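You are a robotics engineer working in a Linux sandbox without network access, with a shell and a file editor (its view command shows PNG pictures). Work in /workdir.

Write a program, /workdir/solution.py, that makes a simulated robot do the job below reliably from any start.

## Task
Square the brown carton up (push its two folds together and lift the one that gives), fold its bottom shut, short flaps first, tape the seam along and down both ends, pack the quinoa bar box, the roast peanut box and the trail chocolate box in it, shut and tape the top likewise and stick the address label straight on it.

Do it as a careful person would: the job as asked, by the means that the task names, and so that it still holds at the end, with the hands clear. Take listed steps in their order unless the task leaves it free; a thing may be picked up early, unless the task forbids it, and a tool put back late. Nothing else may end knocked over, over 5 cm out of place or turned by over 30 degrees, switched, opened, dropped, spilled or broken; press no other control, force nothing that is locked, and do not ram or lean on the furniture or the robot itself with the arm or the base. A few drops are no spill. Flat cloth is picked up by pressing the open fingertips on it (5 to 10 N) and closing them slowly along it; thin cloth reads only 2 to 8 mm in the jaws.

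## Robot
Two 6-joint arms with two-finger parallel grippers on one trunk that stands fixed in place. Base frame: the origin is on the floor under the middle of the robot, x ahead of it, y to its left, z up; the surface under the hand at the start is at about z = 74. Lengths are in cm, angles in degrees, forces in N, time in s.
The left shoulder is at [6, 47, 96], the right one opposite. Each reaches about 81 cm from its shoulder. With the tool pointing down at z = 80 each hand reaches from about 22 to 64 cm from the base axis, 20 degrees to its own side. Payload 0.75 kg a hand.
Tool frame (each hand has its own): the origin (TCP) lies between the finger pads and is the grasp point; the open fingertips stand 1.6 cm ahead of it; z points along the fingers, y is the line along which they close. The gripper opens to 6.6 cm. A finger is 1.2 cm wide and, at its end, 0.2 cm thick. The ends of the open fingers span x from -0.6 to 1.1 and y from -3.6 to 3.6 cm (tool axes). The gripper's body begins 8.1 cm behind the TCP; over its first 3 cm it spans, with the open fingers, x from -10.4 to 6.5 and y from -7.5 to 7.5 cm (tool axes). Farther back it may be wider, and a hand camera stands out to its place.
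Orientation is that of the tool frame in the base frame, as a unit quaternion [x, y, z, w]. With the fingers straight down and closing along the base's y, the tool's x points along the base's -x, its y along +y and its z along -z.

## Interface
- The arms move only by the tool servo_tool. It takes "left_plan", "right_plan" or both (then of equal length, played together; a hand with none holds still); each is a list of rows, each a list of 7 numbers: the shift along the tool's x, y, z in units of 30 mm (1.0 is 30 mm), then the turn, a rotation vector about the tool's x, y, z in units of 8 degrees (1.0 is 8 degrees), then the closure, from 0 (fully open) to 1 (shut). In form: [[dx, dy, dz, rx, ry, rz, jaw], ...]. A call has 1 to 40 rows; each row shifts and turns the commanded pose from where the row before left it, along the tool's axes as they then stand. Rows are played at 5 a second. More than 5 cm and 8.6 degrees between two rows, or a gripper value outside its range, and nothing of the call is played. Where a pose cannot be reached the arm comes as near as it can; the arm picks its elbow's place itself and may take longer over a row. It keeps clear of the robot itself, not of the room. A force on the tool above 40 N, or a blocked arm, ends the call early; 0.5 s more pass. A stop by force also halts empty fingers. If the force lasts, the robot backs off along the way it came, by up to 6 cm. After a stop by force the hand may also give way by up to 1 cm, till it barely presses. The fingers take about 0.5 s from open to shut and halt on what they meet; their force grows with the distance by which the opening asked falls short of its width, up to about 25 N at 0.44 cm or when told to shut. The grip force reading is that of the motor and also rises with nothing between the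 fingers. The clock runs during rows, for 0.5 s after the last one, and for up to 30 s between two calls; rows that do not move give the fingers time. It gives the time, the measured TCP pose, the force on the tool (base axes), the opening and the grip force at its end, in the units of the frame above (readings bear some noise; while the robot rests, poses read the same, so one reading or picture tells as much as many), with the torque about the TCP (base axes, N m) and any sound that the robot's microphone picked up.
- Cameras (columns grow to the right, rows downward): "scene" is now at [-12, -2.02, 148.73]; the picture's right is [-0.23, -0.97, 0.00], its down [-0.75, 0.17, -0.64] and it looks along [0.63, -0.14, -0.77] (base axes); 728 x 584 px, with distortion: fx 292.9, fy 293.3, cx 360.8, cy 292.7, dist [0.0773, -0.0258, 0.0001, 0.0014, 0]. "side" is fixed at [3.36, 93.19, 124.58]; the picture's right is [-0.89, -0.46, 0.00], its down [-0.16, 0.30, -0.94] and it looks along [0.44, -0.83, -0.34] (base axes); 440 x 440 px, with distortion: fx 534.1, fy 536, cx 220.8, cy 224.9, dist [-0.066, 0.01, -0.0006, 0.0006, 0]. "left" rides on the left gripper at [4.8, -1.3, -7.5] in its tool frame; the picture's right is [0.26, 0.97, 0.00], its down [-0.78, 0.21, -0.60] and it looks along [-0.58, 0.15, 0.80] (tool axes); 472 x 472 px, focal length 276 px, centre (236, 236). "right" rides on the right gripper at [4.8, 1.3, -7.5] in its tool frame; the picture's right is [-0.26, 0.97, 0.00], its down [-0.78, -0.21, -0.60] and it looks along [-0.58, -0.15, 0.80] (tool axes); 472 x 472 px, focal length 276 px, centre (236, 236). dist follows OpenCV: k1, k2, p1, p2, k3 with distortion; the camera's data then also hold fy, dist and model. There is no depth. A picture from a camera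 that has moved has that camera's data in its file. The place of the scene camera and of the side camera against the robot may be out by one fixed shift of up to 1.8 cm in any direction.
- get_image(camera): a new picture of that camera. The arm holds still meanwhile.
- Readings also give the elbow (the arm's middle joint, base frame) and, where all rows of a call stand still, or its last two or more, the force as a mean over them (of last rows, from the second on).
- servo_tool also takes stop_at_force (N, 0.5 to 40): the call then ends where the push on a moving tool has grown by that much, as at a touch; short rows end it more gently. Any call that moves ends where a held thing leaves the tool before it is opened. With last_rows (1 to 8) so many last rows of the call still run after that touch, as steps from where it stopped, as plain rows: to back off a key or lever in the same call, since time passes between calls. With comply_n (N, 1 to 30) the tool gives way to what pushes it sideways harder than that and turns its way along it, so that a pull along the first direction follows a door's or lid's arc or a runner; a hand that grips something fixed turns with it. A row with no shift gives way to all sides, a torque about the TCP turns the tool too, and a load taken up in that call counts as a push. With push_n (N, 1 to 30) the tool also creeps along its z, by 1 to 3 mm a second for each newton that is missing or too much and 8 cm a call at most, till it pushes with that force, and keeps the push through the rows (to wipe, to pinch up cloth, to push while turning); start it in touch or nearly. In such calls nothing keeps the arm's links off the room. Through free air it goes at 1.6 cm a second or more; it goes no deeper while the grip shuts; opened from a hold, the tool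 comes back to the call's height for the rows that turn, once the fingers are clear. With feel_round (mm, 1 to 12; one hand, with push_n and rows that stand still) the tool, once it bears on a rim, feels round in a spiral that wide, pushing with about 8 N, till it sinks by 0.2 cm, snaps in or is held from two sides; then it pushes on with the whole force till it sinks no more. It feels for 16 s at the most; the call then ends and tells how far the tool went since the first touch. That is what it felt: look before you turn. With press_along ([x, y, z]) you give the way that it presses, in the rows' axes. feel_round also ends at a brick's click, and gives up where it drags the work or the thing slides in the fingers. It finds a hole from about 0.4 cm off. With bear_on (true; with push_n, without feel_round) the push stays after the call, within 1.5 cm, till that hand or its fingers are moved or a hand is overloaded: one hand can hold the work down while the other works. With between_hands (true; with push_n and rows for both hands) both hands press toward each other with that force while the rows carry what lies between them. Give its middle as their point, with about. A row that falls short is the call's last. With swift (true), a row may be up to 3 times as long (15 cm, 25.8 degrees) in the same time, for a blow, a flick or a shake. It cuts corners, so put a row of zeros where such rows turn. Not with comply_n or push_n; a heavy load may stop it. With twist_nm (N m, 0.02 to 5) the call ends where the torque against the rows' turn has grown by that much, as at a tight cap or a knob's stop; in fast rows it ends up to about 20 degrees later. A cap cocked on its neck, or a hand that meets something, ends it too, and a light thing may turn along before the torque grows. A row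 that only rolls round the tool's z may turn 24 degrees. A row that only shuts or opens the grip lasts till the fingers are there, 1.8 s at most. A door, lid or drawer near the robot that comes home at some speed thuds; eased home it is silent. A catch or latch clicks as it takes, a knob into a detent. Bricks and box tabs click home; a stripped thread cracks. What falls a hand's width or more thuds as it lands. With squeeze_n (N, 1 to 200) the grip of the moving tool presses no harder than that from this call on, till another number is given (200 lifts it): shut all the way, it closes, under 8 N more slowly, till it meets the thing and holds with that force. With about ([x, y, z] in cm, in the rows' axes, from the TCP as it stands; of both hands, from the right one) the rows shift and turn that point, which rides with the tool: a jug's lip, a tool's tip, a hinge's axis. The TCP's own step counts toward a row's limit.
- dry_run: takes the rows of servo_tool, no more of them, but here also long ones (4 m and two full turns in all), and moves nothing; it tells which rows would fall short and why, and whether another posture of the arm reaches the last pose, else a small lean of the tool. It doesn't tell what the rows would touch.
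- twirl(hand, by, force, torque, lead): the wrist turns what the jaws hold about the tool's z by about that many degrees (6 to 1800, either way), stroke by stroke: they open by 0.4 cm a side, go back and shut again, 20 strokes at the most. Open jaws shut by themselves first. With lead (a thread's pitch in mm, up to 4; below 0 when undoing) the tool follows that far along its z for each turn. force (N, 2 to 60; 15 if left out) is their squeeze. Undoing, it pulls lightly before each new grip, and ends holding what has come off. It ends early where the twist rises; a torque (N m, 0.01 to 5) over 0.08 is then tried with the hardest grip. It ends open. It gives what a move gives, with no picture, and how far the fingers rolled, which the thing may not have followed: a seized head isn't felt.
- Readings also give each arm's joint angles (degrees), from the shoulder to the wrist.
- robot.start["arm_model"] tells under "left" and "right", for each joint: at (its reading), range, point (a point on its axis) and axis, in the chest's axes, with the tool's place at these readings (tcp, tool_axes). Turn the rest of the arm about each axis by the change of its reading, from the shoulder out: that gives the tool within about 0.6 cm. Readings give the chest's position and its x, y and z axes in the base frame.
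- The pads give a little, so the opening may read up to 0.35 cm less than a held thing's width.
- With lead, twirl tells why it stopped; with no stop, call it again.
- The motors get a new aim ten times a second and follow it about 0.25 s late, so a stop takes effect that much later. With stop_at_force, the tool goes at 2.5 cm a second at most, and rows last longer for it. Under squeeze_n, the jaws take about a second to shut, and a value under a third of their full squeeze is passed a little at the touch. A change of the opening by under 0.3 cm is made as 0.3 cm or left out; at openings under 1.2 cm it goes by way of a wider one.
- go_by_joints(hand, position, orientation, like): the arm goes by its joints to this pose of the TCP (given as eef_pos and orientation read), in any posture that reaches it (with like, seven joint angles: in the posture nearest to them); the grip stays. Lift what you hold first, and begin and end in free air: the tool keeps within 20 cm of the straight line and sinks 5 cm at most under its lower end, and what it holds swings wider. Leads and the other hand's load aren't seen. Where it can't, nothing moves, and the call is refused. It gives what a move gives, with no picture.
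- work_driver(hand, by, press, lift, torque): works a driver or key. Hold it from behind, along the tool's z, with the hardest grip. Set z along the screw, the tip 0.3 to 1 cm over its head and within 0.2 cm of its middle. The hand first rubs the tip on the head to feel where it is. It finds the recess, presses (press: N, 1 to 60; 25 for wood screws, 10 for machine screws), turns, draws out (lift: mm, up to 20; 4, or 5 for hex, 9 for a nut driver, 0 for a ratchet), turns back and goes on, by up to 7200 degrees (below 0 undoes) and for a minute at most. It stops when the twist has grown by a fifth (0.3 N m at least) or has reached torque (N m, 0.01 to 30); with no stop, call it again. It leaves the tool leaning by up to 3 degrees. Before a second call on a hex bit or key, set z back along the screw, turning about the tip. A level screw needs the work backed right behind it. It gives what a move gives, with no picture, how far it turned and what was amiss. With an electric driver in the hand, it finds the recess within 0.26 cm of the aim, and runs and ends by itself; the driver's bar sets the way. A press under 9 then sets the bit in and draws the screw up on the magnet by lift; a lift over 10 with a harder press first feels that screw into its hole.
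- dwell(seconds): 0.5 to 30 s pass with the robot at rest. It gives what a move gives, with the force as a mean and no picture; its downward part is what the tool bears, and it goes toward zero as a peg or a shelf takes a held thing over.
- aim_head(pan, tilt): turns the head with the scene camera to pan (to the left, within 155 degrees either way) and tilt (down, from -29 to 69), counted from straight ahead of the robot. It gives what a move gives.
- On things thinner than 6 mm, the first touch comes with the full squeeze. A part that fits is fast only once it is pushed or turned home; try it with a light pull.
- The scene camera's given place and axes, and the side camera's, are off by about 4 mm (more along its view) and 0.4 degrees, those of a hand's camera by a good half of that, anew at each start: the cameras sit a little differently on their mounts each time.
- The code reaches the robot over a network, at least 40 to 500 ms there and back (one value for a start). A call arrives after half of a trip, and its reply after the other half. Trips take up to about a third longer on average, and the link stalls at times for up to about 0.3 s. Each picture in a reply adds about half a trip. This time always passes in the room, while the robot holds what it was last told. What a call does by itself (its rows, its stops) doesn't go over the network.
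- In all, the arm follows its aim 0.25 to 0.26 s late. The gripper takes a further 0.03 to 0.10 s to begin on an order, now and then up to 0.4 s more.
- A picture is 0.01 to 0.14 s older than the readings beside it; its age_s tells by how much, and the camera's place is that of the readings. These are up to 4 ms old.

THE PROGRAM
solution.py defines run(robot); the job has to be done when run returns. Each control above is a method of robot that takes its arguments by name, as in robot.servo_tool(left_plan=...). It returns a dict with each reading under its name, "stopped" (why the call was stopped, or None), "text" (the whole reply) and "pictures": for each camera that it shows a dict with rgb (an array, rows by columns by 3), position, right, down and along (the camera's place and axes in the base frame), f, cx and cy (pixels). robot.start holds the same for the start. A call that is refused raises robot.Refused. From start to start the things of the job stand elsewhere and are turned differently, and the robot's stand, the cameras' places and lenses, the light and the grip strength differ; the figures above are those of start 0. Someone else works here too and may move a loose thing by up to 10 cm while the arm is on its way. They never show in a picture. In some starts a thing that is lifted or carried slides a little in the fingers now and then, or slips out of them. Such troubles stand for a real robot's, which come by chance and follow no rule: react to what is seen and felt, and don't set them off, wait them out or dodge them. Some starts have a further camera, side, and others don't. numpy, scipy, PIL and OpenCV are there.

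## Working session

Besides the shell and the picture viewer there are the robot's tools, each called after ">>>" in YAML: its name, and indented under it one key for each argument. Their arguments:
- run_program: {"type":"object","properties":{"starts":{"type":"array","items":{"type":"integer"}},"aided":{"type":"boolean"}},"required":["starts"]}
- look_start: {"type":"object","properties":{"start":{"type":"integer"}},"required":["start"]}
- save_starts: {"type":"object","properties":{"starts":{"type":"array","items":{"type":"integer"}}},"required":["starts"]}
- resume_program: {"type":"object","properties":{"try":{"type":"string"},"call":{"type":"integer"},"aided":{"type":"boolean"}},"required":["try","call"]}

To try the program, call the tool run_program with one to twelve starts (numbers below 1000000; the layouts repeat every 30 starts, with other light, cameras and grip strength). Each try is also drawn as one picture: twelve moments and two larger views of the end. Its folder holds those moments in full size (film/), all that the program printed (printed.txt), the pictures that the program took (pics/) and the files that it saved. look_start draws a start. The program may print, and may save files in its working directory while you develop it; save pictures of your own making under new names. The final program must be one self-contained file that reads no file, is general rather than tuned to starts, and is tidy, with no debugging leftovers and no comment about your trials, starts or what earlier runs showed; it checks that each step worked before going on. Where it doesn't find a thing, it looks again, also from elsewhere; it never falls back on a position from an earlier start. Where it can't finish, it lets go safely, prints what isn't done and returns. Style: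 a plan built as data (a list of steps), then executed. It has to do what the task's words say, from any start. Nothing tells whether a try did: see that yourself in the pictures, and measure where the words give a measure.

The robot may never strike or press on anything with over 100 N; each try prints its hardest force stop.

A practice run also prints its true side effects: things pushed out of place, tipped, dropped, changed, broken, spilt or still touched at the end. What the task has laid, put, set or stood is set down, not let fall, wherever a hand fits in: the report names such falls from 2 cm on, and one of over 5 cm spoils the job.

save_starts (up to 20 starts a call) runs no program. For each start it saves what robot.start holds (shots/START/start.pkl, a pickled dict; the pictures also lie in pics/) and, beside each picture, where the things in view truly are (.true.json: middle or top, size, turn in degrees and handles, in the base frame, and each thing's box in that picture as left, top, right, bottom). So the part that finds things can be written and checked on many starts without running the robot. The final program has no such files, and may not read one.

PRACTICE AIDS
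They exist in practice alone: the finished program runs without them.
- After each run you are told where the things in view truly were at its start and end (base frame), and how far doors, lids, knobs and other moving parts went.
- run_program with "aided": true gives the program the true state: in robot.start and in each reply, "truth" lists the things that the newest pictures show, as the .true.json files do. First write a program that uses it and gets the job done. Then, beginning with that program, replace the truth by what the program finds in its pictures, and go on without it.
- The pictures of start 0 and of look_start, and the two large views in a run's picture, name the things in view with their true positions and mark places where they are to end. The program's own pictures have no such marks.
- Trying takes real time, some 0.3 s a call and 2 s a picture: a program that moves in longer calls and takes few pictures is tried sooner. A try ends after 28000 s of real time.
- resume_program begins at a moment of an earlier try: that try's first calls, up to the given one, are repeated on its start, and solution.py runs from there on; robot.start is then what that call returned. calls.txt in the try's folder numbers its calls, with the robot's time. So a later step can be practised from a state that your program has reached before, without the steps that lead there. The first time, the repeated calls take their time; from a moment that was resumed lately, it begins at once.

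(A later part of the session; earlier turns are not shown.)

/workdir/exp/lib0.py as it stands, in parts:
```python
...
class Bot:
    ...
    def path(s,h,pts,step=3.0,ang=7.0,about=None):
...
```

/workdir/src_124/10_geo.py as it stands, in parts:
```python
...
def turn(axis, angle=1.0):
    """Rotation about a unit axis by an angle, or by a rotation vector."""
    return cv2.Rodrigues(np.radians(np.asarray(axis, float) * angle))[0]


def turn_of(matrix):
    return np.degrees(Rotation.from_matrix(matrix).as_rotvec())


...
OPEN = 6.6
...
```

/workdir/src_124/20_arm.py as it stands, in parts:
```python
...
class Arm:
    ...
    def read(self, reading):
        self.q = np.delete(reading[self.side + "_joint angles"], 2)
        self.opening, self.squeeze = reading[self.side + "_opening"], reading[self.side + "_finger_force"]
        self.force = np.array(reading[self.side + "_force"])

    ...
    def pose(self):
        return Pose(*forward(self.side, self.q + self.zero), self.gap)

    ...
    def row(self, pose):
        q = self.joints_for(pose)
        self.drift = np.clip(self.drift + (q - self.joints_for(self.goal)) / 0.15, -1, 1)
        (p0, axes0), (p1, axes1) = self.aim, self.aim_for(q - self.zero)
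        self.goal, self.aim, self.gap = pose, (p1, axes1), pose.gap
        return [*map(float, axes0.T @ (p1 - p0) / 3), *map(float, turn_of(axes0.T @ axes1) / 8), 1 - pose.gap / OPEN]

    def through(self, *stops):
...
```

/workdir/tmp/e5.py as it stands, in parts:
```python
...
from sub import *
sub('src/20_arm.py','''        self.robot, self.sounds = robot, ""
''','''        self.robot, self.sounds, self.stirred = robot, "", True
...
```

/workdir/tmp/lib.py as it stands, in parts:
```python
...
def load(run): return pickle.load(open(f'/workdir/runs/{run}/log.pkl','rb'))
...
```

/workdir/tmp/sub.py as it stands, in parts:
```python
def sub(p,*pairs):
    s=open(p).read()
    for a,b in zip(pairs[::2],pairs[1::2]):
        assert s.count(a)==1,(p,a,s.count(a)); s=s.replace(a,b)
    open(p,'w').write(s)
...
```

```bash
cd /workdir && cat src/dev_pre.py; python3 - <<'E'
import pickle,numpy as np
np.set_printoptions(precision=2,suppress=True,linewidth=200)
L=pickle.load(open('/workdir/runs/126_start913/log.pkl','rb'))['log']
for e in L:
    if 209<=e.get('n',0)<=216:
        print({k:(v if k not in('r','k','kw') else '') for k,v in e.items()}); k=e.get('k') or e.get('kw')
        for s in ('left_plan','right_plan'):
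            if k and s in k: print(s,np.array(k[s])[:4])
E
grep -n "^STRAIN\|^GIVE\|^FRICTION" src/*.py; sed -n 208,216p runs/126_start913/calls.txt; grep -il "refus" runs/1[012]*/calls.txt
```

```text
# ---------------------------------------------------------------- DEV
import sys, pickle, base64, traceback, zlib
np.set_printoptions(precision=1, suppress=True, linewidth=170)
class Proxy:
    def __init__(s, r, n=0):
        s.r, s.n, s.start, s.Refused, s.T, s.log, s.views, s.snaps, s.fresh, s.step = r, n, r.start, r.Refused, {}, [], [], {}, {}, ''
        s.note(r.start)
    def note(s, r):
        s.fresh = {t['name'].replace('brown carton ', ''): t for t in r.get('truth', [])}; s.T.update(s.fresh)
    def __getattr__(s, k):
        def f(**kw):
            s.n += 1; r = getattr(s.r, k)(**kw); s.note(r)
            if k != 'get_image':
                s.log.append(dict(n=s.n, k=k, aim={a.side: a.aim for a in s.arms}, goal={a.side: tuple(a.goal) for a in s.arms}, r={a: b for a, b in r.items() if a not in ('pictures', 'truth')}))
                x = [l for l in r.get('text', '').split('\n') if l and not l.startswith(('left', 'right', 'chest', 'head', 'time', 'stop', 'truth'))]
                x = [l for l in x if not l.startswith('heard')]
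                if x: print('   #%d' % s.n, ' '.join(x)[:200])
            return r
        return f
    def save(s): pickle.dump(dict(log=s.log, views=s.views, snaps=s.snaps), open('log.pkl', 'wb'))
{'n': 209, 'k': '', 'aim': {'left': (array([43.62, -3.3 , 91.52]), array([[-1.  , -0.02, -0.02],
       [-0.  ,  0.81, -0.59],
       [ 0.03, -0.59, -0.81]])), 'right': (array([ 44.57, -16.44,  94.2 ]), array([[-1.  , -0.06,  0.01],
       [-0.04,  0.83,  0.56],
       [-0.04,  0.56, -0.83]]))}, 'goal': {'left': (array([44.54, -4.  , 94.55]), array([[-1.  , -0.02,  0.02],
       [-0.03,  0.77, -0.64],
       [ 0.  , -0.64, -0.77]]), 4.6, array([ 0.  , -0.  , -3.67])), 'right': (array([ 44.9 , -17.82,  93.9 ]), array([[-1.  , -0.02, -0.02],
       [-0.03,  0.82,  0.57],
       [-0.  ,  0.57, -0.82]]), 6.6, array([-0.,  0.,  0.]))}, 'r': ''}
{'n': 210, 'k': '', 'aim': {'left': (array([43.01, -3.66, 91.04]), array([[-1.  , -0.02, -0.03],
       [ 0.01,  0.81, -0.58],
       [ 0.04, -0.58, -0.81]])), 'right': (array([ 44.43, -16.11,  94.35]), array([[-1.  , -0.07,  0.  ],
       [-0.05,  0.83,  0.56],
       [-0.04,  0.56, -0.83]]))}, 'goal': {'left': (array([44.54, -4.  , 94.55]), array([[-1.  , -0.02,  0.02],
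       [-0.03,  0.77, -0.64],
       [ 0.  , -0.64, -0.77]]), 4.6, array([ 0.  , -0.  , -3.67])), 'right': (array([ 44.9 , -17.82,  93.9 ]), array([[-1.  , -0.02, -0.02],
       [-0.03,  0.82,  0.57],
       [-0.  ,  0.57, -0.82]]), 6.6, array([-0.,  0.,  0.]))}, 'r': ''}
{'n': 212, 'k': '', 'aim': {'left': (array([43.01, -3.66, 91.04]), array([[-1.  , -0.02, -0.03],
       [ 0.01,  0.81, -0.58],
       [ 0.04, -0.58, -0.81]])), 'right': (array([ 44.43, -16.11,  94.35]), array([[-1.  , -0.07,  0.  ],
       [-0.05,  0.83,  0.56],
       [-0.04,  0.56, -0.83]]))}, 'goal': {'left': (array([44.54, -4.  , 94.55]), array([[-1.  , -0.02,  0.02],
       [-0.03,  0.77, -0.64],
       [ 0.  , -0.64, -0.77]]), 4.6, array([ 0.  , -0.  , -3.67])), 'right': (array([ 44.9 , -17.82,  93.9 ]), array([[-1.  , -0.02, -0.02],
       [-0.03,  0.82,  0.57],
       [-0.  ,  0.57, -0.82]]), 6.6, array([-0.,  0.,  0.]))}, 'r': ''}
{'n': 214, 'k': '', 'aim': {'left': (array([43.86, -3.84, 92.3 ]), array([[-1.  , -0.01, -0.01],
       [-0.01,  0.8 , -0.6 ],
       [ 0.01, -0.6 , -0.8 ]])), 'right': (array([ 44.99, -16.56,  93.93]), array([[-1.  , -0.05,  0.02],
       [-0.03,  0.83,  0.56],
       [-0.04,  0.55, -0.83]]))}, 'goal': {'left': (array([43.74, -4.21, 92.08]), array([[-1.  , -0.03, -0.01],
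       [-0.02,  0.78, -0.62],
       [ 0.03, -0.62, -0.78]]), 4.6, array([0., 0., 0.])), 'right': (array([ 44.68, -17.38,  93.74]), array([[-1.  , -0.03, -0.01],
       [-0.03,  0.82,  0.57],
       [-0.  ,  0.57, -0.82]]), 6.6, array([0., 0., 0.]))}, 'r': ''}
{'n': 216, 'k': '', 'aim': {'left': (array([48.12, -4.47, 91.24]), array([[-1.  , -0.05,  0.08],
       [-0.09,  0.76, -0.65],
       [-0.03, -0.65, -0.76]])), 'right': (array([ 46.56, -16.18,  93.65]), array([[-1.  , -0.03,  0.05],
       [-0.  ,  0.84,  0.54],
       [-0.06,  0.54, -0.84]]))}, 'goal': {'left': (array([48.02, -4.8 , 90.96]), array([[-0.99, -0.07,  0.08],
       [-0.1 ,  0.74, -0.66],
       [-0.02, -0.67, -0.75]]), 4.6, array([0., 0., 0.])), 'right': (array([ 46.25, -17.04,  93.39]), array([[-1.  , -0.01,  0.02],
       [ 0.  ,  0.83,  0.56],
       [-0.02,  0.56, -0.83]]), 6.6, array([0., 0., 0.]))}, 'r': ''}
src/10_geo.py:81:FRICTION = vec(0.09, 0.73, 0.49, 0.22, 0.23, 0.2)      # degrees by which each joint trails its aim
src/10_geo.py:83:GIVE = vec(7.2, 2.2, 2.6, 5, 2, 30) / 1000             # degrees per N cm
src/10_geo.py:84:STRAIN = vec(3, 1.5, 1.5, 0, 0, 0)                     # most degrees of wind-up against a lag
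208 601.4 s servo_tool
209 602.3 s servo_tool
210 603.2 s servo_tool
211 603.4 s get_image
212 614.2 s dwell
213 616.2 s servo_tool
214 616.4 s get_image
215 617.4 s servo_tool
216 619.3 s servo_tool
```

```bash
cd /workdir && grep -n "^def turn" -A4 src/10_geo.py && cat > tmp/e.py <<'E'
import sys; sys.path.insert(0,'tmp')
from sub import *
sub('src/20_arm.py','''        self.goal, self.aim, self.gap = pose, (p1, axes1), pose.gap
        return [*map(float, axes0.T @ (p1 - p0) / 3), *map(float, turn_of(axes0.T @ axes1) / 8), 1 - pose.gap / OPEN]
''','''        shift, spin = p1 - p0, turn_of(axes0.T @ axes1)
        share = 1 / max(1, np.linalg.norm(shift) / 4.9, np.linalg.norm(spin) / 8.5)     # what one row cannot take is left to the next
        self.goal, self.aim, self.gap = pose, (p0 + shift * share, axes0 @ turn(spin, share)), pose.gap
        return [*map(float, axes0.T @ shift * share / 3), *map(float, spin * share / 8), 1 - pose.gap / OPEN]
''')
E
python3 tmp/e.py; timeout 200 sh tmp/fall.sh 0 7 | tail -8; cat src/[0-8]*.py > solution.py; python3 -c "import ast;ast.parse(open('solution.py').read())"; cp -r src src_127; diff -r src_124 src_127
```

```text
46:def turn(axis, angle=1.0):
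47-    """Rotation about a unit axis by an angle, or by a rotation vector."""
48-    return cv2.Rodrigues(np.radians(np.asarray(axis, float) * angle))[0]
49-
50-
51:def turn_of(matrix):
52-    return np.degrees(Rotation.from_matrix(matrix).as_rotvec())
53-
54-
55-def heading(yaw, down=0.0):
7: end at call 527 26 stick_label 
0: end at call 527 26 stick_label 
diff -r src_124/20_arm.py src_127/20_arm.py
68,69c68,71
<         self.goal, self.aim, self.gap = pose, (p1, axes1), pose.gap
<         return [*map(float, axes0.T @ (p1 - p0) / 3), *map(float, turn_of(axes0.T @ axes1) / 8), 1 - pose.gap / OPEN]
---
>         shift, spin = p1 - p0, turn_of(axes0.T @ axes1)
>         share = 1 / max(1, np.linalg.norm(shift) / 4.9, np.linalg.norm(spin) / 8.5)     # what one row cannot take is left to the next
>         self.goal, self.aim, self.gap = pose, (p0 + shift * share, axes0 @ turn(spin, share)), pose.gap
>         return [*map(float, axes0.T @ shift * share / 3), *map(float, spin * share / 8), 1 - pose.gap / OPEN]
diff -r src_124/40_see.py src_127/40_see.py
227,228c227,229
<                                 0: (ROLL, np.max([vivid, red, 0.6 * grey], 0), (2, 22), (2, 22))}[side]
<     parts = (HANDLE @ axes.T, np.cumsum(red - 0.3, 1)), (top @ axes.T, np.cumsum(colour * region - 0.5, 1))      # half the handle may be hidden
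---
>                                 0: (ROLL, np.max([vivid, red, 0.6 * grey], 0), (2, 3), (15, 12))}[side]
>     lacking = np.where(region, 0.3, 0.1)        # half the handle may be hidden, or jut out over the table's edge
>     parts = (HANDLE @ axes.T, np.cumsum(red - lacking, 1)), (top @ axes.T, np.cumsum(colour * region - 0.5, 1))
diff -r src_124/50_job.py src_127/50_job.py
596a597,601
>     def shear(self):
>         """How far along the seam the untaped carton's right long wall has shifted, if it is clearly out of square."""
>         self.find_seam()
>         return WIDE / 2 * cos(self.carton.wall) if self.carton.upper[0] and abs(self.carton.wall - 90) > 9 else 0.0
> 
598c603
<         """Pinch each long flap, hold it at a first angle till it sets and let go at a second."""
---
>         """Pinch each long flap, hold it at a first angle till it sets and let go at a second; walls that are askew are set square."""
599a605
>         shears = {self.left: -self.shear(), self.right: self.shear()}
603c609,610
<             return backed(flap_pinch(arm.side, rim, yaw, np.interp(stage, [0, 1, 2], angles[arm]), *style), back, gap)
---
>             middle = rim + heading(yaw) * shears[arm] * np.interp(stage, [0, 1, 2], [1, -1, 0])
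>             return backed(flap_pinch(arm.side, middle, yaw, np.interp(stage, [0, 1, 2], angles[arm]), *style), back, gap)
651,652c658,659
<         """Lean the long flaps outward, so that they do not pinch the short ones; if given an attempt, only then."""
<         if attempt in (None, self.attempt):
---
>         """Lean the long flaps outward, so that they do not pinch the short ones; if given an attempt, only then or out of square."""
>         if attempt in (None, self.attempt) or self.shear():
660a668
>         before, yaw = self.flaps.copy(), self.carton.seam[1]
667a676,678
>         if abs(self.carton.seam[1] - yaw) > 13:
>             self.flaps, self.hoped = before, [self.carton._replace(wall=62)]
>             raise Trouble("the carton has given way instead of its flap")
```

>>> run_program:
  starts: [902,904,906,908,910,912,914,917,919,921,930,943]

```text
start 902: the program ran to its end; ended at 1630 s after 556 calls; force stops 0; side effects: none; picture: runs/127_start902/film.png
truly, at the start (base frame, cm): brown carton middle [52.3, -24.0, 74.2], turned -74.0 degrees; quinoa bar box middle [42.3, 0.3, 75.9], turned 27.0 degrees; brown carton inside top [48.0, -25.2, 81.8], turned -74.0 degrees; roast peanut box middle [42.6, 10.7, 76.0], turned -6.0 degrees; trail chocolate box middle [53.1, 4.8, 75.5], turned -102.0 degrees; address label middle [63.0, 5.8, 81.5], turned -72.0 degrees; brown carton left bottom flap middle [43.2, -22.9, 74.8], turned to 0.0 degrees (shut 90.0, open 0.0); brown carton front bottom flap middle [43.8, -26.4, 74.2], turned to 0.0 degrees (shut 90.0, open 0.0); brown carton left wall middle [51.4, -20.6, 74.8], turned to 2.0 degrees (shut 90.0, open 0.0); brown carton back bottom flap middle [47.8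, -40.8, 75.1], turned to 0.0 degrees (shut 90.0, open 0.0); brown carton left top flap middle [59.6, -18.4, 74.8], turned to 0.0 degrees (shut 90.0, open 0.0); brown carton back wall middle [56.3, -38.5, 75.1], turned to 178.0 degrees (shut 90.0, open 0.0); brown carton front top flap middle [60.9, -21.6, 74.2], turned to 0.0 degrees (shut 90.0, open 0.0); brown carton right bottom flap middle [49.1, -44.1, 74.4], turned to -0.0 degrees (shut 90.0, open 0.0); label feeder middle [65.4, 6.6, 77.7], turned -72.0 degrees; brown carton right wall middle [57.3, -41.9, 74.4], turned to 2.0 degrees (shut 90.0, open 0.0)
truly, at the end (base frame, cm): quinoa bar box middle [40.4, -14.8, 76.6], turned -42.0 degrees; brown carton inside top [42.3, -12.3, 74.8], turned -42.0 degrees; roast peanut box middle [44.2, -10.6, 76.5], turned -43.0 degrees; trail chocolate box middle [41.2, -13.5, 80.1], turned -131.0 degrees; address label middle [44.5, -10.5, 84.5], turned -132.0 degrees
truly, parts that move: brown carton left bottom flap turns from 90 (shut) to 0 (open) degrees: 0 at the start, 0 to 151.9 on the way, 89.7 at the end; brown carton front bottom flap turns from 90 (shut) to 0 (open) degrees: 0 at the start, -20.2 to 90.6 on the way, 90 at the end; brown carton left wall turns from 90 (shut) to 0 (open) degrees: 2 at the start, 2 to 135 on the way, 89 at the end; brown carton back bottom flap turns from 90 (shut) to 0 (open) degrees: 0 at the start, -22 to 90.5 on the way, 90 at the end; brown carton left top flap turns from 90 (shut) to 0 (open) degrees: 0 at the start, 0 to 151.8 on the way, 93.5 at the end; brown carton back wall turns from 90 (shut) to 0 (open) degrees: 178 at the start, 45 to 178 on the way, 91 at the end; brown carton front top flap turns from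 90 (shut) to 0 (open) degrees: 0 at the start, -56.7 to 90.6 on the way, 90.5 at the end; brown carton right bottom flap turns from 90 (shut) to 0 (open) degrees: -0 at the start, -0 to 151.2 on the way, 89.7 at the end
The carton is packed, taped and labelled.

start 904: the program ran to its end; ended at 1516 s after 544 calls; force stops 0; side effects: none; picture: runs/127_start904/film.png
truly, at the start (base frame, cm): quinoa bar box middle [41.3, 0.7, 75.9], turned 9.0 degrees; brown carton inside top [41.7, -15.6, 81.8], turned -96.0 degrees; roast peanut box middle [42.8, 10.5, 76.0], turned 8.0 degrees; trail chocolate box middle [53.1, 8.0, 75.5], turned -100.0 degrees; address label middle [62.7, 5.5, 81.5], turned -95.0 degrees; brown carton back bottom flap middle [35.8, -30.1, 75.1], turned to 0.0 degrees (shut 90.0, open 0.0); brown carton front bottom flap middle [37.3, -15.1, 74.2], turned to 0.0 degrees (shut 90.0, open 0.0); brown carton back wall middle [44.6, -30.9, 75.1], turned to 178.0 degrees (shut 90.0, open 0.0); brown carton left bottom flap middle [38.0, -11.7, 74.8], turned to 0.0 degrees (shut 90.0, open 0.0); brown carton left wall middle [46.5, -12.5, 74.8], turned to 2.0 degrees (shut 90.0, open 0.0); brown carton back top flap middle [53.5, -31.8, 75.1], turned to 0.0 degrees (shut 90.0, open 0.0); brown carton front top flap middle [55.0, -16.9, 74.2], turned to 0.0 degrees (shut 90.0, open 0.0); brown carton left top flap middle [54.9, -13.4, 74.8], turned to 0.0 degrees (shut 90.0, open 0.0)
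truly, at the end (base frame, cm): quinoa bar box middle [40.7, -14.7, 76.6], turned -44.0 degrees; brown carton inside top [42.2, -11.8, 74.8], turned -42.0 degrees; roast peanut box middle [44.1, -10.2, 76.5], turned -40.0 degrees; trail chocolate box middle [41.1, -13.4, 80.1], turned -133.0 degrees; address label middle [44.3, -9.7, 84.5], turned -132.0 degrees; red tape gun middle [63.5, -57.6, 76.9], turned 9.0 degrees
truly, parts that move: brown carton back bottom flap turns from 90 (shut) to 0 (open) degrees: 0 at the start, -20.3 to 90.4 on the way, 90 at the end; brown carton front bottom flap turns from 90 (shut) to 0 (open) degrees: 0 at the start, -20.1 to 90.4 on the way, 90 at the end; brown carton back wall turns from 90 (shut) to 0 (open) degrees: 178 at the start, 45 to 178 on the way, 92.2 at the end; brown carton left bottom flap turns from 90 (shut) to 0 (open) degrees: 0 at the start, 0 to 151.7 on the way, 89.7 at the end; brown carton left wall turns from 90 (shut) to 0 (open) degrees: 2 at the start, 2 to 135 on the way, 87.8 at the end; brown carton back top flap turns from 90 (shut) to 0 (open) degrees: 0 at the start, -70.1 to 90.4 on the way, 90.3 at the end; brown carton front top flap turns from 90 (shut) to 0 (open) degrees: 0 at the start, -54.5 to 90.4 on the way, 90.3 at the end; brown carton left top flap turns from 90 (shut) to 0 (open) degrees: 0 at the start, 0 to 152 on the way, 92 at the end
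The carton is packed, taped and labelled.

start 906: the program ran to its end; ended at 1803 s after 558 calls; force stops 0; side effects: none; picture: runs/127_start906/film.png
truly, at the start (base frame, cm): brown carton middle [43.2, -24.4, 74.2], turned -100.0 degrees; quinoa bar box middle [37.7, -6.4, 75.9], turned 12.0 degrees; brown carton inside top [38.8, -23.6, 81.8], turned -100.0 degrees; roast peanut box middle [38.4, 2.3, 76.0], turned 4.0 degrees; trail chocolate box middle [48.2, -4.1, 75.5], turned -84.0 degrees; address label middle [59.4, -0.7, 81.5], turned -120.0 degrees; brown carton back wall middle [40.5, -39.1, 75.1], turned to 178.0 degrees (shut 90.0, open 0.0); brown carton back bottom flap middle [31.7, -37.5, 75.1], turned to 0.0 degrees (shut 90.0, open 0.0); brown carton back top flap middle [49.2, -40.7, 75.1], turned to 0.0 degrees (shut 90.0, open 0.0); brown carton left bottom flap middle [35.4, -19.4, 74.8], turned to 0.0 degrees (shut 90.0, open 0.0); brown carton right bottom flap middle [31.5, -41.1, 74.4], turned to -0.0 degrees (shut 90.0, open 0.0); brown carton left wall middle [43.8, -20.9, 74.8], turned to 2.0 degrees (shut 90.0, open 0.0); brown carton front bottom flap middle [34.4, -22.8, 74.2], turned to 0.0 degrees (shut 90.0, open 0.0); brown carton front top flap middle [51.9, -26.0, 74.2], turned to 0.0 degrees (shut 90.0, open 0.0); brown carton left top flap middle [52.2, -22.4, 74.8], turned to 0.0 degrees (shut 90.0, open 0.0); label feeder middle [61.7, -2.0, 77.7], turned -120.0 degrees
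truly, at the end (base frame, cm): brown carton middle [42.5, -8.0, 79.2], turned -42.0 degrees; quinoa bar box middle [35.0, -16.2, 76.6], turned -43.0 degrees; brown carton inside top [37.3, -13.7, 74.8], turned -42.0 degrees; roast peanut box middle [39.4, -11.5, 76.7], turned -41.0 degrees; trail chocolate box middle [36.5, -15.2, 80.1], turned -132.0 degrees; address label middle [39.3, -11.6, 84.5], turned -132.0 degrees; red tape gun middle [54.7, -67.5, 76.9], turned 12.0 degrees
truly, parts that move: brown carton back wall turns from 90 (shut) to 0 (open) degrees: 178 at the start, 45 to 178 on the way, 91.8 at the end; brown carton back bottom flap turns from 90 (shut) to 0 (open) degrees: 0 at the start, -21.6 to 90.5 on the way, 90 at the end; brown carton back top flap turns from 90 (shut) to 0 (open) degrees: 0 at the start, -70.6 to 90.4 on the way, 90.3 at the end; brown carton left bottom flap turns from 90 (shut) to 0 (open) degrees: 0 at the start, 0 to 151.5 on the way, 89.7 at the end; brown carton right bottom flap turns from 90 (shut) to 0 (open) degrees: -0 at the start, -0 to 151.3 on the way, 89.7 at the end; brown carton left wall turns from 90 (shut) to 0 (open) degrees: 2 at the start, 2 to 135 on the way, 88.2 at the end; brown carton front bottom flap turns from 90 (shut) to 0 (open) degrees: 0 at the start, -20.2 to 90.4 on the way, 90 at the end; brown carton front top flap turns from 90 (shut) to 0 (open) degrees: 0 at the start, -55.9 to 90.5 on the way, 90.4 at the end
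The carton is packed, taped and labelled.

start 908: the program ran to its end; ended at 1529 s after 544 calls; force stops 1, the hardest at 40 N; side effects: none; picture: runs/127_start908/film.png
truly, at the start (base frame, cm): brown carton middle [48.2, -18.5, 74.2], turned -83.0 degrees; quinoa bar box middle [40.5, 3.7, 75.9], turned 8.0 degrees; brown carton inside top [43.8, -19.0, 81.8], turned -83.0 degrees; roast peanut box middle [42.3, 12.0, 76.0], turned 3.0 degrees; trail chocolate box middle [52.8, 7.3, 75.5], turned -66.0 degrees; address label middle [64.2, 8.9, 81.5], turned -109.0 degrees; brown carton front bottom flap middle [39.4, -19.6, 74.2], turned to 0.0 degrees (shut 90.0, open 0.0); brown carton left bottom flap middle [39.3, -16.1, 74.8], turned to 0.0 degrees (shut 90.0, open 0.0); brown carton back bottom flap middle [41.3, -34.5, 75.1], turned to 0.0 degrees (shut 90.0, open 0.0); brown carton left wall middle [47.8, -15.0, 74.8], turned to 2.0 degrees (shut 90.0, open 0.0); brown carton right bottom flap middle [42.1, -37.9, 74.4], turned to -0.0 degrees (shut 90.0, open 0.0); brown carton back wall middle [50.1, -33.3, 75.1], turned to 178.0 degrees (shut 90.0, open 0.0); brown carton right wall middle [50.5, -36.8, 74.4], turned to 2.0 degrees (shut 90.0, open 0.0); brown carton left top flap middle [56.2, -13.9, 74.8], turned to 0.0 degrees (shut 90.0, open 0.0); brown carton front top flap middle [57.0, -17.3, 74.2], turned to 0.0 degrees (shut 90.0, open 0.0); brown carton back top flap middle [58.9, -32.2, 75.1], turned to 0.0 degrees (shut 90.0, open 0.0)
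truly, at the end (base frame, cm): quinoa bar box middle [40.0, -15.5, 76.6], turned -42.0 degrees; brown carton inside top [42.2, -12.9, 74.8], turned -44.0 degrees; roast peanut box middle [44.3, -10.8, 76.5], turned -42.0 degrees; trail chocolate box middle [41.6, -14.0, 80.1], turned -134.0 degrees; address label middle [44.2, -10.9, 84.5], turned -133.0 degrees; red tape gun middle [58.4, -59.1, 76.9], turned 4.0 degrees
truly, parts that move: brown carton front bottom flap turns from 90 (shut) to 0 (open) degrees: 0 at the start, -21 to 90.4 on the way, 90 at the end; brown carton left bottom flap turns from 90 (shut) to 0 (open) degrees: 0 at the start, 0 to 151.2 on the way, 89.7 at the end; brown carton back bottom flap turns from 90 (shut) to 0 (open) degrees: 0 at the start, -21.5 to 90.3 on the way, 90 at the end; brown carton left wall turns from 90 (shut) to 0 (open) degrees: 2 at the start, 2 to 135 on the way, 87.4 at the end; brown carton right bottom flap turns from 90 (shut) to 0 (open) degrees: -0 at the start, -0 to 151 on the way, 89.7 at the end; brown carton back wall turns from 90 (shut) to 0 (open) degrees: 178 at the start, 45 to 178 on the way, 92.6 at the end; brown carton right wall turns from 90 (shut) to 0 (open) degrees: 2 at the start, 2 to 135 on the way, 87.4 at the end; brown carton left top flap turns from 90 (shut) to 0 (open) degrees: 0 at the start, -0.1 to 150.5 on the way, 91 at the end
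The carton is packed, taped and labelled.

start 910: the program ran to its end; ended at 1579 s after 553 calls; force stops 0; side effects: none; picture: runs/127_start910/film.png
truly, at the start (base frame, cm): brown carton middle [53.3, -17.0, 74.2], turned -101.0 degrees; quinoa bar box middle [40.7, 2.6, 75.9], turned -1.0 degrees; brown carton inside top [49.0, -16.2, 81.8], turned -101.0 degrees; roast peanut box middle [41.8, 12.8, 76.0], turned -19.0 degrees; trail chocolate box middle [52.5, 4.0, 75.5], turned -67.0 degrees; address label middle [63.2, 4.7, 81.5], turned -74.0 degrees; brown carton back bottom flap middle [41.8, -30.1, 75.1], turned to 0.0 degrees (shut 90.0, open 0.0); brown carton front bottom flap middle [44.6, -15.3, 74.2], turned to 0.0 degrees (shut 90.0, open 0.0); brown carton left bottom flap middle [45.7, -12.0, 74.8], turned to 0.0 degrees (shut 90.0, open 0.0); brown carton right bottom flap middle [41.5, -33.6, 74.4], turned to -0.0 degrees (shut 90.0, open 0.0); brown carton back wall middle [50.5, -31.7, 75.1], turned to 178.0 degrees (shut 90.0, open 0.0); brown carton left wall middle [54.0, -13.6, 74.8], turned to 2.0 degrees (shut 90.0, open 0.0); brown carton back top flap middle [59.2, -33.4, 75.1], turned to 0.0 degrees (shut 90.0, open 0.0); brown carton front top flap middle [62.1, -18.7, 74.2], turned to 0.0 degrees (shut 90.0, open 0.0); brown carton left top flap middle [62.4, -15.2, 74.8], turned to 0.0 degrees (shut 90.0, open 0.0)
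truly, at the end (base frame, cm): brown carton middle [47.5, -6.7, 79.2], turned -45.0 degrees; quinoa bar box middle [40.1, -14.8, 76.6], turned -45.0 degrees; brown carton inside top [42.1, -12.1, 74.8], turned -45.0 degrees; roast peanut box middle [44.3, -10.2, 76.5], turned -43.0 degrees; trail chocolate box middle [41.4, -13.5, 80.1], turned -135.0 degrees; address label middle [44.4, -9.9, 84.5], turned -134.0 degrees; red tape gun middle [61.8, -60.0, 76.9], turned 4.0 degrees
truly, parts that move: brown carton back bottom flap turns from 90 (shut) to 0 (open) degrees: 0 at the start, -20.6 to 90.4 on the way, 90 at the end; brown carton front bottom flap turns from 90 (shut) to 0 (open) degrees: 0 at the start, -20.5 to 90.4 on the way, 90 at the end; brown carton left bottom flap turns from 90 (shut) to 0 (open) degrees: 0 at the start, 0 to 151.6 on the way, 89.7 at the end; brown carton right bottom flap turns from 90 (shut) to 0 (open) degrees: -0 at the start, -0 to 151.5 on the way, 89.7 at the end; brown carton back wall turns from 90 (shut) to 0 (open) degrees: 178 at the start, 45 to 178 on the way, 92.1 at the end; brown carton left wall turns from 90 (shut) to 0 (open) degrees: 2 at the start, 2 to 135 on the way, 87.9 at the end; brown carton back top flap turns from 90 (shut) to 0 (open) degrees: 0 at the start, -70.9 to 90.4 on the way, 90.2 at the end; brown carton front top flap turns from 90 (shut) to 0 (open) degrees: 0 at the start, -56.4 to 90.5 on the way, 90.4 at the end
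The carton is packed, taped and labelled.

start 912: the program ran to its end; ended at 1689 s after 571 calls; force stops 1, the hardest at 40 N; side effects: none; picture: runs/127_start912/film.png
truly, at the start (base frame, cm): brown carton middle [46.9, -16.9, 74.2], turned -71.0 degrees; quinoa bar box middle [42.8, 3.4, 75.9], turned 1.0 degrees; brown carton inside top [42.7, -18.3, 81.8], turned -71.0 degrees; roast peanut box middle [41.4, 10.9, 76.0], turned 5.0 degrees; trail chocolate box middle [54.2, 5.2, 75.5], turned -76.0 degrees; address label middle [64.1, 6.0, 81.5], turned -82.0 degrees; brown carton front bottom flap middle [38.5, -19.8, 74.2], turned to 0.0 degrees (shut 90.0, open 0.0); brown carton left bottom flap middle [37.8, -16.3, 74.8], turned to 0.0 degrees (shut 90.0, open 0.0); brown carton back bottom flap middle [43.4, -33.9, 75.1], turned to 0.0 degrees (shut 90.0, open 0.0); brown carton left wall middle [45.8, -13.6, 74.8], turned to 2.0 degrees (shut 90.0, open 0.0); brown carton back wall middle [51.8, -31.1, 75.1], turned to 178.0 degrees (shut 90.0, open 0.0); brown carton right bottom flap middle [44.9, -37.1, 74.4], turned to -0.0 degrees (shut 90.0, open 0.0); brown carton right wall middle [52.9, -34.4, 74.4], turned to 2.0 degrees (shut 90.0, open 0.0); brown carton front top flap middle [55.4, -14.0, 74.2], turned to 0.0 degrees (shut 90.0, open 0.0); brown carton left top flap middle [53.8, -10.8, 74.8], turned to 0.0 degrees (shut 90.0, open 0.0); brown carton back top flap middle [60.2, -28.2, 75.1], turned to 0.0 degrees (shut 90.0, open 0.0)
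truly, at the end (base frame, cm): quinoa bar box middle [39.8, -14.7, 76.6], turned -43.0 degrees; brown carton inside top [42.1, -12.0, 74.8], turned -42.0 degrees; roast peanut box middle [44.0, -10.2, 76.7], turned -43.0 degrees; trail chocolate box middle [41.6, -13.1, 80.2], turned -132.0 degrees; address label middle [44.0, -9.7, 84.5], turned -131.0 degrees
truly, parts that move: brown carton front bottom flap turns from 90 (shut) to 0 (open) degrees: 0 at the start, -21.5 to 90.4 on the way, 90 at the end; brown carton left bottom flap turns from 90 (shut) to 0 (open) degrees: 0 at the start, 0 to 151.6 on the way, 89.7 at the end; brown carton back bottom flap turns from 90 (shut) to 0 (open) degrees: 0 at the start, -21.8 to 90.5 on the way, 90 at the end; brown carton left wall turns from 90 (shut) to 0 (open) degrees: 2 at the start, 2 to 135 on the way, 88.2 at the end; brown carton back wall turns from 90 (shut) to 0 (open) degrees: 178 at the start, 45 to 178 on the way, 91.8 at the end; brown carton right bottom flap turns from 90 (shut) to 0 (open) degrees: -0 at the start, -0 to 151.2 on the way, 89.7 at the end; brown carton right wall turns from 90 (shut) to 0 (open) degrees: 2 at the start, 2 to 135 on the way, 88.2 at the end; brown carton front top flap turns from 90 (shut) to 0 (open) degrees: 0 at the start, -57.3 to 90.4 on the way, 90.3 at the end
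The carton is packed, taped and labelled.

start 914: the program ran to its end; ended at 1532 s after 547 calls; force stops 0; side effects: none; picture: runs/127_start914/film.png
truly, at the start (base frame, cm): brown carton middle [46.2, -15.7, 74.2], turned -94.0 degrees; quinoa bar box middle [39.5, 0.9, 75.9], turned -10.0 degrees; brown carton inside top [41.8, -15.4, 81.8], turned -94.0 degrees; roast peanut box middle [41.4, 10.1, 76.0], turned -7.0 degrees; trail chocolate box middle [52.6, 5.7, 75.5], turned -97.0 degrees; address label middle [60.6, 7.7, 81.5], turned -89.0 degrees; brown carton back bottom flap middle [36.3, -30.1, 75.1], turned to 0.0 degrees (shut 90.0, open 0.0); brown carton back wall middle [45.2, -30.7, 75.1], turned to 178.0 degrees (shut 90.0, open 0.0); brown carton front bottom flap middle [37.4, -15.1, 74.2], turned to 0.0 degrees (shut 90.0, open 0.0); brown carton left bottom flap middle [38.0, -11.6, 74.8], turned to 0.0 degrees (shut 90.0, open 0.0); brown carton left wall middle [46.4, -12.2, 74.8], turned to 2.0 degrees (shut 90.0, open 0.0); brown carton back top flap middle [54.1, -31.3, 75.1], turned to 0.0 degrees (shut 90.0, open 0.0); brown carton front top flap middle [55.1, -16.3, 74.2], turned to 0.0 degrees (shut 90.0, open 0.0); brown carton left top flap middle [54.9, -12.8, 74.8], turned to 0.0 degrees (shut 90.0, open 0.0); label feeder middle [63.2, 7.7, 77.7], turned -89.0 degrees; red tape gun middle [55.2, -54.6, 76.9], turned 22.0 degrees
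truly, at the end (base frame, cm): quinoa bar box middle [40.5, -15.1, 76.6], turned -43.0 degrees; brown carton inside top [42.4, -12.3, 74.8], turned -42.0 degrees; roast peanut box middle [44.4, -10.5, 76.5], turned -41.0 degrees; trail chocolate box middle [41.6, -13.8, 80.1], turned -131.0 degrees; address label middle [44.4, -9.9, 84.5], turned -131.0 degrees; red tape gun middle [56.3, -54.7, 76.9], turned 24.0 degrees
truly, parts that move: brown carton back bottom flap turns from 90 (shut) to 0 (open) degrees: 0 at the start, -19.6 to 90.4 on the way, 90 at the end; brown carton back wall turns from 90 (shut) to 0 (open) degrees: 178 at the start, 45 to 178 on the way, 92.3 at the end; brown carton front bottom flap turns from 90 (shut) to 0 (open) degrees: 0 at the start, -20.9 to 90.4 on the way, 90 at the end; brown carton left bottom flap turns from 90 (shut) to 0 (open) degrees: 0 at the start, 0 to 151.6 on the way, 89.7 at the end; brown carton left wall turns from 90 (shut) to 0 (open) degrees: 2 at the start, 2 to 135 on the way, 87.7 at the end; brown carton back top flap turns from 90 (shut) to 0 (open) degrees: 0 at the start, -69.8 to 90.4 on the way, 90.3 at the end; brown carton front top flap turns from 90 (shut) to 0 (open) degrees: 0 at the start, -56.2 to 90.4 on the way, 90.3 at the end; brown carton left top flap turns from 90 (shut) to 0 (open) degrees: 0 at the start, 0 to 151.9 on the way, 91.8 at the end
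The carton is packed, taped and labelled.

start 917: the program ran to its end; ended at 1578 s after 536 calls; force stops 0; side effects: none; picture: runs/127_start917/film.png
truly, at the start (base frame, cm): quinoa bar box middle [35.0, -8.9, 75.9], turned -19.0 degrees; brown carton inside top [46.2, -25.0, 81.8], turned -105.0 degrees; roast peanut box middle [37.8, 2.4, 76.0], turned -16.0 degrees; trail chocolate box middle [47.8, -3.8, 75.5], turned -89.0 degrees; address label middle [55.7, -5.3, 81.5], turned -93.0 degrees; brown carton back wall middle [46.7, -40.6, 75.1], turned to 178.0 degrees (shut 90.0, open 0.0); brown carton back bottom flap middle [38.1, -38.4, 75.1], turned to 0.0 degrees (shut 90.0, open 0.0); brown carton back top flap middle [55.3, -42.9, 75.1], turned to 0.0 degrees (shut 90.0, open 0.0); brown carton front bottom flap middle [42.0, -23.9, 74.2], turned to 0.0 degrees (shut 90.0, open 0.0); brown carton left wall middle [51.4, -22.7, 74.8], turned to 2.0 degrees (shut 90.0, open 0.0); brown carton left bottom flap middle [43.2, -20.6, 74.8], turned to 0.0 degrees (shut 90.0, open 0.0); brown carton front top flap middle [59.1, -28.4, 74.2], turned to 0.0 degrees (shut 90.0, open 0.0); brown carton left top flap middle [59.7, -24.9, 74.8], turned to 0.0 degrees (shut 90.0, open 0.0); label feeder middle [58.3, -5.4, 77.7], turned -93.0 degrees; leaflet middle [80.1, -33.7, 87.3], turned -77.0 degrees; red tape gun middle [51.1, -68.5, 76.9], turned 13.0 degrees
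truly, at the end (base frame, cm): brown carton middle [42.6, -8.9, 79.2], turned -43.0 degrees; quinoa bar box middle [35.2, -16.9, 76.6], turned -44.0 degrees; brown carton inside top [37.3, -14.5, 74.8], turned -43.0 degrees; roast peanut box middle [39.3, -12.2, 76.5], turned -40.0 degrees; trail chocolate box middle [37.0, -15.3, 80.1], turned -133.0 degrees; address label middle [39.2, -12.1, 84.5], turned -133.0 degrees; red tape gun middle [51.6, -68.7, 76.9], turned 12.0 degrees
truly, parts that move: brown carton back wall turns from 90 (shut) to 0 (open) degrees: 178 at the start, 45 to 178 on the way, 90.7 at the end; brown carton back bottom flap turns from 90 (shut) to 0 (open) degrees: 0 at the start, -23.1 to 90.6 on the way, 90 at the end; brown carton back top flap turns from 90 (shut) to 0 (open) degrees: 0 at the start, -70.7 to 90.5 on the way, 90.4 at the end; brown carton front bottom flap turns from 90 (shut) to 0 (open) degrees: 0 at the start, -20.9 to 90.7 on the way, 90 at the end; brown carton left wall turns from 90 (shut) to 0 (open) degrees: 2 at the start, 2 to 135 on the way, 89.3 at the end; brown carton left bottom flap turns from 90 (shut) to 0 (open) degrees: 0 at the start, 0 to 151.9 on the way, 89.7 at the end; brown carton front top flap turns from 90 (shut) to 0 (open) degrees: 0 at the start, -56.2 to 90.6 on the way, 90.5 at the end; brown carton left top flap turns from 90 (shut) to 0 (open) degrees: 0 at the start, -0.6 to 151.2 on the way, 93.9 at the end
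The carton is packed, taped and labelled.

start 919: the program ran to its end; ended at 1631 s after 548 calls; force stops 0; side effects: none; picture: runs/127_start919/film.png
truly, at the start (base frame, cm): quinoa bar box middle [35.0, -13.4, 75.9], turned 7.0 degrees; brown carton inside top [38.9, -30.9, 81.8], turned -91.0 degrees; roast peanut box middle [36.0, -2.2, 76.0], turned -18.0 degrees; trail chocolate box middle [46.5, -10.0, 75.5], turned -94.0 degrees; address label middle [57.6, -8.5, 81.5], turned -70.0 degrees; brown carton back bottom flap middle [34.1, -45.8, 75.1], turned to 0.0 degrees (shut 90.0, open 0.0); brown carton back wall middle [43.0, -46.0, 75.1], turned to 178.0 degrees (shut 90.0, open 0.0); brown carton front bottom flap middle [34.4, -30.8, 74.2], turned to 0.0 degrees (shut 90.0, open 0.0); brown carton left bottom flap middle [34.9, -27.3, 74.8], turned to 0.0 degrees (shut 90.0, open 0.0); brown carton left wall middle [43.4, -27.5, 74.8], turned to 2.0 degrees (shut 90.0, open 0.0); brown carton back top flap middle [51.9, -46.2, 75.1], turned to 0.0 degrees (shut 90.0, open 0.0); brown carton front top flap middle [52.2, -31.2, 74.2], turned to 0.0 degrees (shut 90.0, open 0.0); brown carton left top flap middle [51.9, -27.7, 74.8], turned to 0.0 degrees (shut 90.0, open 0.0)
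truly, at the end (base frame, cm): brown carton middle [38.3, -8.7, 79.2], turned -32.0 degrees; quinoa bar box middle [32.5, -18.1, 76.6], turned -32.0 degrees; brown carton inside top [34.3, -15.2, 74.8], turned -32.0 degrees; roast peanut box middle [35.6, -12.8, 76.5], turned -30.0 degrees; trail chocolate box middle [33.7, -16.7, 80.1], turned -123.0 degrees; address label middle [36.1, -12.6, 84.5], turned -121.0 degrees; red tape gun middle [57.0, -72.6, 76.9], turned 3.0 degrees
truly, parts that move: brown carton back bottom flap turns from 90 (shut) to 0 (open) degrees: 0 at the start, -21.7 to 90.4 on the way, 90 at the end; brown carton back wall turns from 90 (shut) to 0 (open) degrees: 178 at the start, 45 to 178 on the way, 91.7 at the end; brown carton front bottom flap turns from 90 (shut) to 0 (open) degrees: 0 at the start, -21.5 to 90.5 on the way, 90 at the end; brown carton left bottom flap turns from 90 (shut) to 0 (open) degrees: 0 at the start, 0 to 151.5 on the way, 89.7 at the end; brown carton left wall turns from 90 (shut) to 0 (open) degrees: 2 at the start, 2 to 135 on the way, 88.3 at the end; brown carton back top flap turns from 90 (shut) to 0 (open) degrees: 0 at the start, -70 to 90.4 on the way, 90.3 at the end; brown carton front top flap turns from 90 (shut) to 0 (open) degrees: 0 at the start, -56.4 to 90.5 on the way, 90.4 at the end; brown carton left top flap turns from 90 (shut) to 0 (open) degrees: 0 at the start, 0 to 151.6 on the way, 93.1 at the end
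The carton is packed, taped and labelled.

start 921: the program ran to its end; ended at 1592 s after 561 calls; force stops 0; side effects: none; picture: runs/127_start921/film.png
truly, at the start (base frame, cm): quinoa bar box middle [41.5, 2.0, 75.9], turned 0.0 degrees; brown carton inside top [47.0, -17.5, 81.8], turned -90.0 degrees; roast peanut box middle [42.5, 12.0, 76.0], turned 0.0 degrees; trail chocolate box middle [52.5, 6.0, 75.5], turned -90.0 degrees; address label middle [62.9, 6.0, 81.5], turned -90.0 degrees; brown carton back bottom flap middle [42.6, -32.5, 75.1], turned to 0.0 degrees (shut 90.0, open 0.0); brown carton right bottom flap middle [43.0, -36.0, 74.4], turned to -0.0 degrees (shut 90.0, open 0.0); brown carton back wall middle [51.5, -32.5, 75.1], turned to 178.0 degrees (shut 90.0, open 0.0); brown carton front bottom flap middle [42.6, -17.5, 74.2], turned to 0.0 degrees (shut 90.0, open 0.0); brown carton right wall middle [51.5, -36.0, 74.4], turned to 2.0 degrees (shut 90.0, open 0.0); brown carton left bottom flap middle [43.0, -14.0, 74.8], turned to 0.0 degrees (shut 90.0, open 0.0); brown carton left wall middle [51.5, -14.0, 74.8], turned to 2.0 degrees (shut 90.0, open 0.0); brown carton back top flap middle [60.4, -32.5, 75.1], turned to 0.0 degrees (shut 90.0, open 0.0); brown carton front top flap middle [60.4, -17.5, 74.2], turned to 0.0 degrees (shut 90.0, open 0.0); brown carton left top flap middle [60.0, -14.0, 74.8], turned to 0.0 degrees (shut 90.0, open 0.0); red tape gun middle [55.5, -56.0, 76.9], turned 10.0 degrees
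truly, at the end (base frame, cm): quinoa bar box middle [39.3, -14.9, 76.6], turned -43.0 degrees; brown carton inside top [41.3, -12.4, 74.8], turned -43.0 degrees; roast peanut box middle [43.3, -10.7, 76.5], turned -43.0 degrees; trail chocolate box middle [40.3, -13.5, 80.1], turned -132.0 degrees; address label middle [43.4, -10.5, 84.5], turned -133.0 degrees; red tape gun middle [56.5, -56.0, 76.9], turned 10.0 degrees
truly, parts that move: brown carton back bottom flap turns from 90 (shut) to 0 (open) degrees: 0 at the start, -20 to 90.4 on the way, 90 at the end; brown carton right bottom flap turns from 90 (shut) to 0 (open) degrees: -0 at the start, -0 to 151.4 on the way, 89.7 at the end; brown carton back wall turns from 90 (shut) to 0 (open) degrees: 178 at the start, 45 to 178 on the way, 91.8 at the end; brown carton front bottom flap turns from 90 (shut) to 0 (open) degrees: 0 at the start, -20.9 to 90.5 on the way, 90 at the end; brown carton right wall turns from 90 (shut) to 0 (open) degrees: 2 at the start, 2 to 135 on the way, 88.2 at the end; brown carton left bottom flap turns from 90 (shut) to 0 (open) degrees: 0 at the start, 0 to 152.1 on the way, 89.7 at the end; brown carton left wall turns from 90 (shut) to 0 (open) degrees: 2 at the start, 2 to 135 on the way, 88.2 at the end; brown carton back top flap turns from 90 (shut) to 0 (open) degrees: 0 at the start, -69.7 to 90.4 on the way, 90.3 at the end
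The carton is packed, taped and labelled.

start 930: the program ran to its end; ended at 1644 s after 542 calls; force stops 0; side effects: none; picture: runs/127_start930/film.png
truly, at the start (base frame, cm): brown carton middle [43.7, -30.6, 74.2], turned -99.0 degrees; quinoa bar box middle [35.8, -8.7, 75.9], turned -24.0 degrees; brown carton inside top [39.3, -29.9, 81.8], turned -99.0 degrees; roast peanut box middle [36.1, 1.1, 76.0], turned 1.0 degrees; trail chocolate box middle [47.6, -3.7, 75.5], turned -84.0 degrees; address label middle [59.8, -2.3, 81.5], turned -124.0 degrees; brown carton back wall middle [41.4, -45.4, 75.1], turned to 178.0 degrees (shut 90.0, open 0.0); brown carton back bottom flap middle [32.7, -44.0, 75.1], turned to 0.0 degrees (shut 90.0, open 0.0); brown carton back top flap middle [50.2, -46.7, 75.1], turned to 0.0 degrees (shut 90.0, open 0.0); brown carton front bottom flap middle [35.0, -29.2, 74.2], turned to 0.0 degrees (shut 90.0, open 0.0); brown carton left wall middle [44.3, -27.1, 74.8], turned to 2.0 degrees (shut 90.0, open 0.0); brown carton left bottom flap middle [35.9, -25.8, 74.8], turned to 0.0 degrees (shut 90.0, open 0.0); brown carton front top flap middle [52.5, -31.9, 74.2], turned to 0.0 degrees (shut 90.0, open 0.0); brown carton left top flap middle [52.7, -28.4, 74.8], turned to 0.0 degrees (shut 90.0, open 0.0); red tape gun middle [52.6, -70.8, 76.9], turned -12.0 degrees; label feeder middle [62.0, -3.7, 77.7], turned -124.0 degrees
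truly, at the end (base frame, cm): brown carton middle [42.3, -8.5, 79.2], turned -43.0 degrees; quinoa bar box middle [34.8, -16.7, 76.6], turned -44.0 degrees; roast peanut box middle [39.0, -12.1, 76.5], turned -42.0 degrees; trail chocolate box middle [36.6, -15.4, 80.1], turned -134.0 degrees; address label middle [38.9, -12.2, 84.5], turned -132.0 degrees; red tape gun middle [53.6, -70.9, 76.9], turned -10.0 degrees
truly, parts that move: brown carton back wall turns from 90 (shut) to 0 (open) degrees: 178 at the start, 45 to 178 on the way, 91.4 at the end; brown carton back bottom flap turns from 90 (shut) to 0 (open) degrees: 0 at the start, -21.1 to 90.5 on the way, 90 at the end; brown carton back top flap turns from 90 (shut) to 0 (open) degrees: 0 at the start, -70.2 to 90.4 on the way, 90.3 at the end; brown carton front bottom flap turns from 90 (shut) to 0 (open) degrees: 0 at the start, -20.9 to 90.5 on the way, 90 at the end; brown carton left wall turns from 90 (shut) to 0 (open) degrees: 2 at the start, 2 to 135 on the way, 88.6 at the end; brown carton left bottom flap turns from 90 (shut) to 0 (open) degrees: 0 at the start, 0 to 151.4 on the way, 89.7 at the end; brown carton front top flap turns from 90 (shut) to 0 (open) degrees: 0 at the start, -56.4 to 90.5 on the way, 90.4 at the end; brown carton left top flap turns from 90 (shut) to 0 (open) degrees: 0 at the start, 0 to 150.9 on the way, 92.1 at the end
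The carton is packed, taped and labelled.

start 943: the program ran to its end; ended at 1622 s after 554 calls; force stops 0; side effects: none; picture: runs/127_start943/film.png
truly, at the start (base frame, cm): quinoa bar box middle [42.0, -6.9, 75.9], turned -5.0 degrees; brown carton inside top [47.3, -31.1, 81.8], turned -115.0 degrees; roast peanut box middle [40.8, 2.9, 76.0], turned 5.0 degrees; trail chocolate box middle [52.7, -3.8, 75.5], turned -94.0 degrees; address label middle [60.9, -5.0, 81.5], turned -89.0 degrees; brown carton back bottom flap middle [36.9, -42.8, 75.1], turned to 0.0 degrees (shut 90.0, open 0.0); brown carton back wall middle [45.0, -46.6, 75.1], turned to 178.0 degrees (shut 90.0, open 0.0); brown carton front bottom flap middle [43.3, -29.2, 74.2], turned to 0.0 degrees (shut 90.0, open 0.0); brown carton back top flap middle [53.0, -50.4, 75.1], turned to 0.0 degrees (shut 90.0, open 0.0); brown carton left bottom flap middle [45.2, -26.2, 74.8], turned to 0.0 degrees (shut 90.0, open 0.0); brown carton left wall middle [52.8, -29.8, 74.8], turned to 2.0 degrees (shut 90.0, open 0.0); brown carton front top flap middle [59.4, -36.8, 74.2], turned to 0.0 degrees (shut 90.0, open 0.0); brown carton left top flap middle [60.5, -33.5, 74.8], turned to 0.0 degrees (shut 90.0, open 0.0)
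truly, at the end (base frame, cm): quinoa bar box middle [39.6, -14.2, 76.6], turned -42.0 degrees; brown carton inside top [42.0, -11.8, 74.8], turned -42.0 degrees; roast peanut box middle [44.0, -9.6, 76.5], turned -40.0 degrees; trail chocolate box middle [41.9, -12.9, 80.1], turned -133.0 degrees; address label middle [43.8, -9.3, 84.5], turned -131.0 degrees
truly, parts that move: brown carton back bottom flap turns from 90 (shut) to 0 (open) degrees: 0 at the start, -21 to 90.4 on the way, 90 at the end; brown carton back wall turns from 90 (shut) to 0 (open) degrees: 178 at the start, 45 to 178 on the way, 92.5 at the end; brown carton front bottom flap turns from 90 (shut) to 0 (open) degrees: 0 at the start, -22.2 to 90.4 on the way, 90 at the end; brown carton back top flap turns from 90 (shut) to 0 (open) degrees: 0 at the start, -71.3 to 90.4 on the way, 90.2 at the end; brown carton left bottom flap turns from 90 (shut) to 0 (open) degrees: 0 at the start, 0 to 151.4 on the way, 89.7 at the end; brown carton left wall turns from 90 (shut) to 0 (open) degrees: 2 at the start, 2 to 135 on the way, 87.5 at the end; brown carton front top flap turns from 90 (shut) to 0 (open) degrees: 0 at the start, -57.1 to 90.4 on the way, 90.3 at the end; brown carton left top flap turns from 90 (shut) to 0 (open) degrees: 0 at the start, 0 to 150.6 on the way, 91.1 at the end
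The carton is packed, taped and labelled.
```

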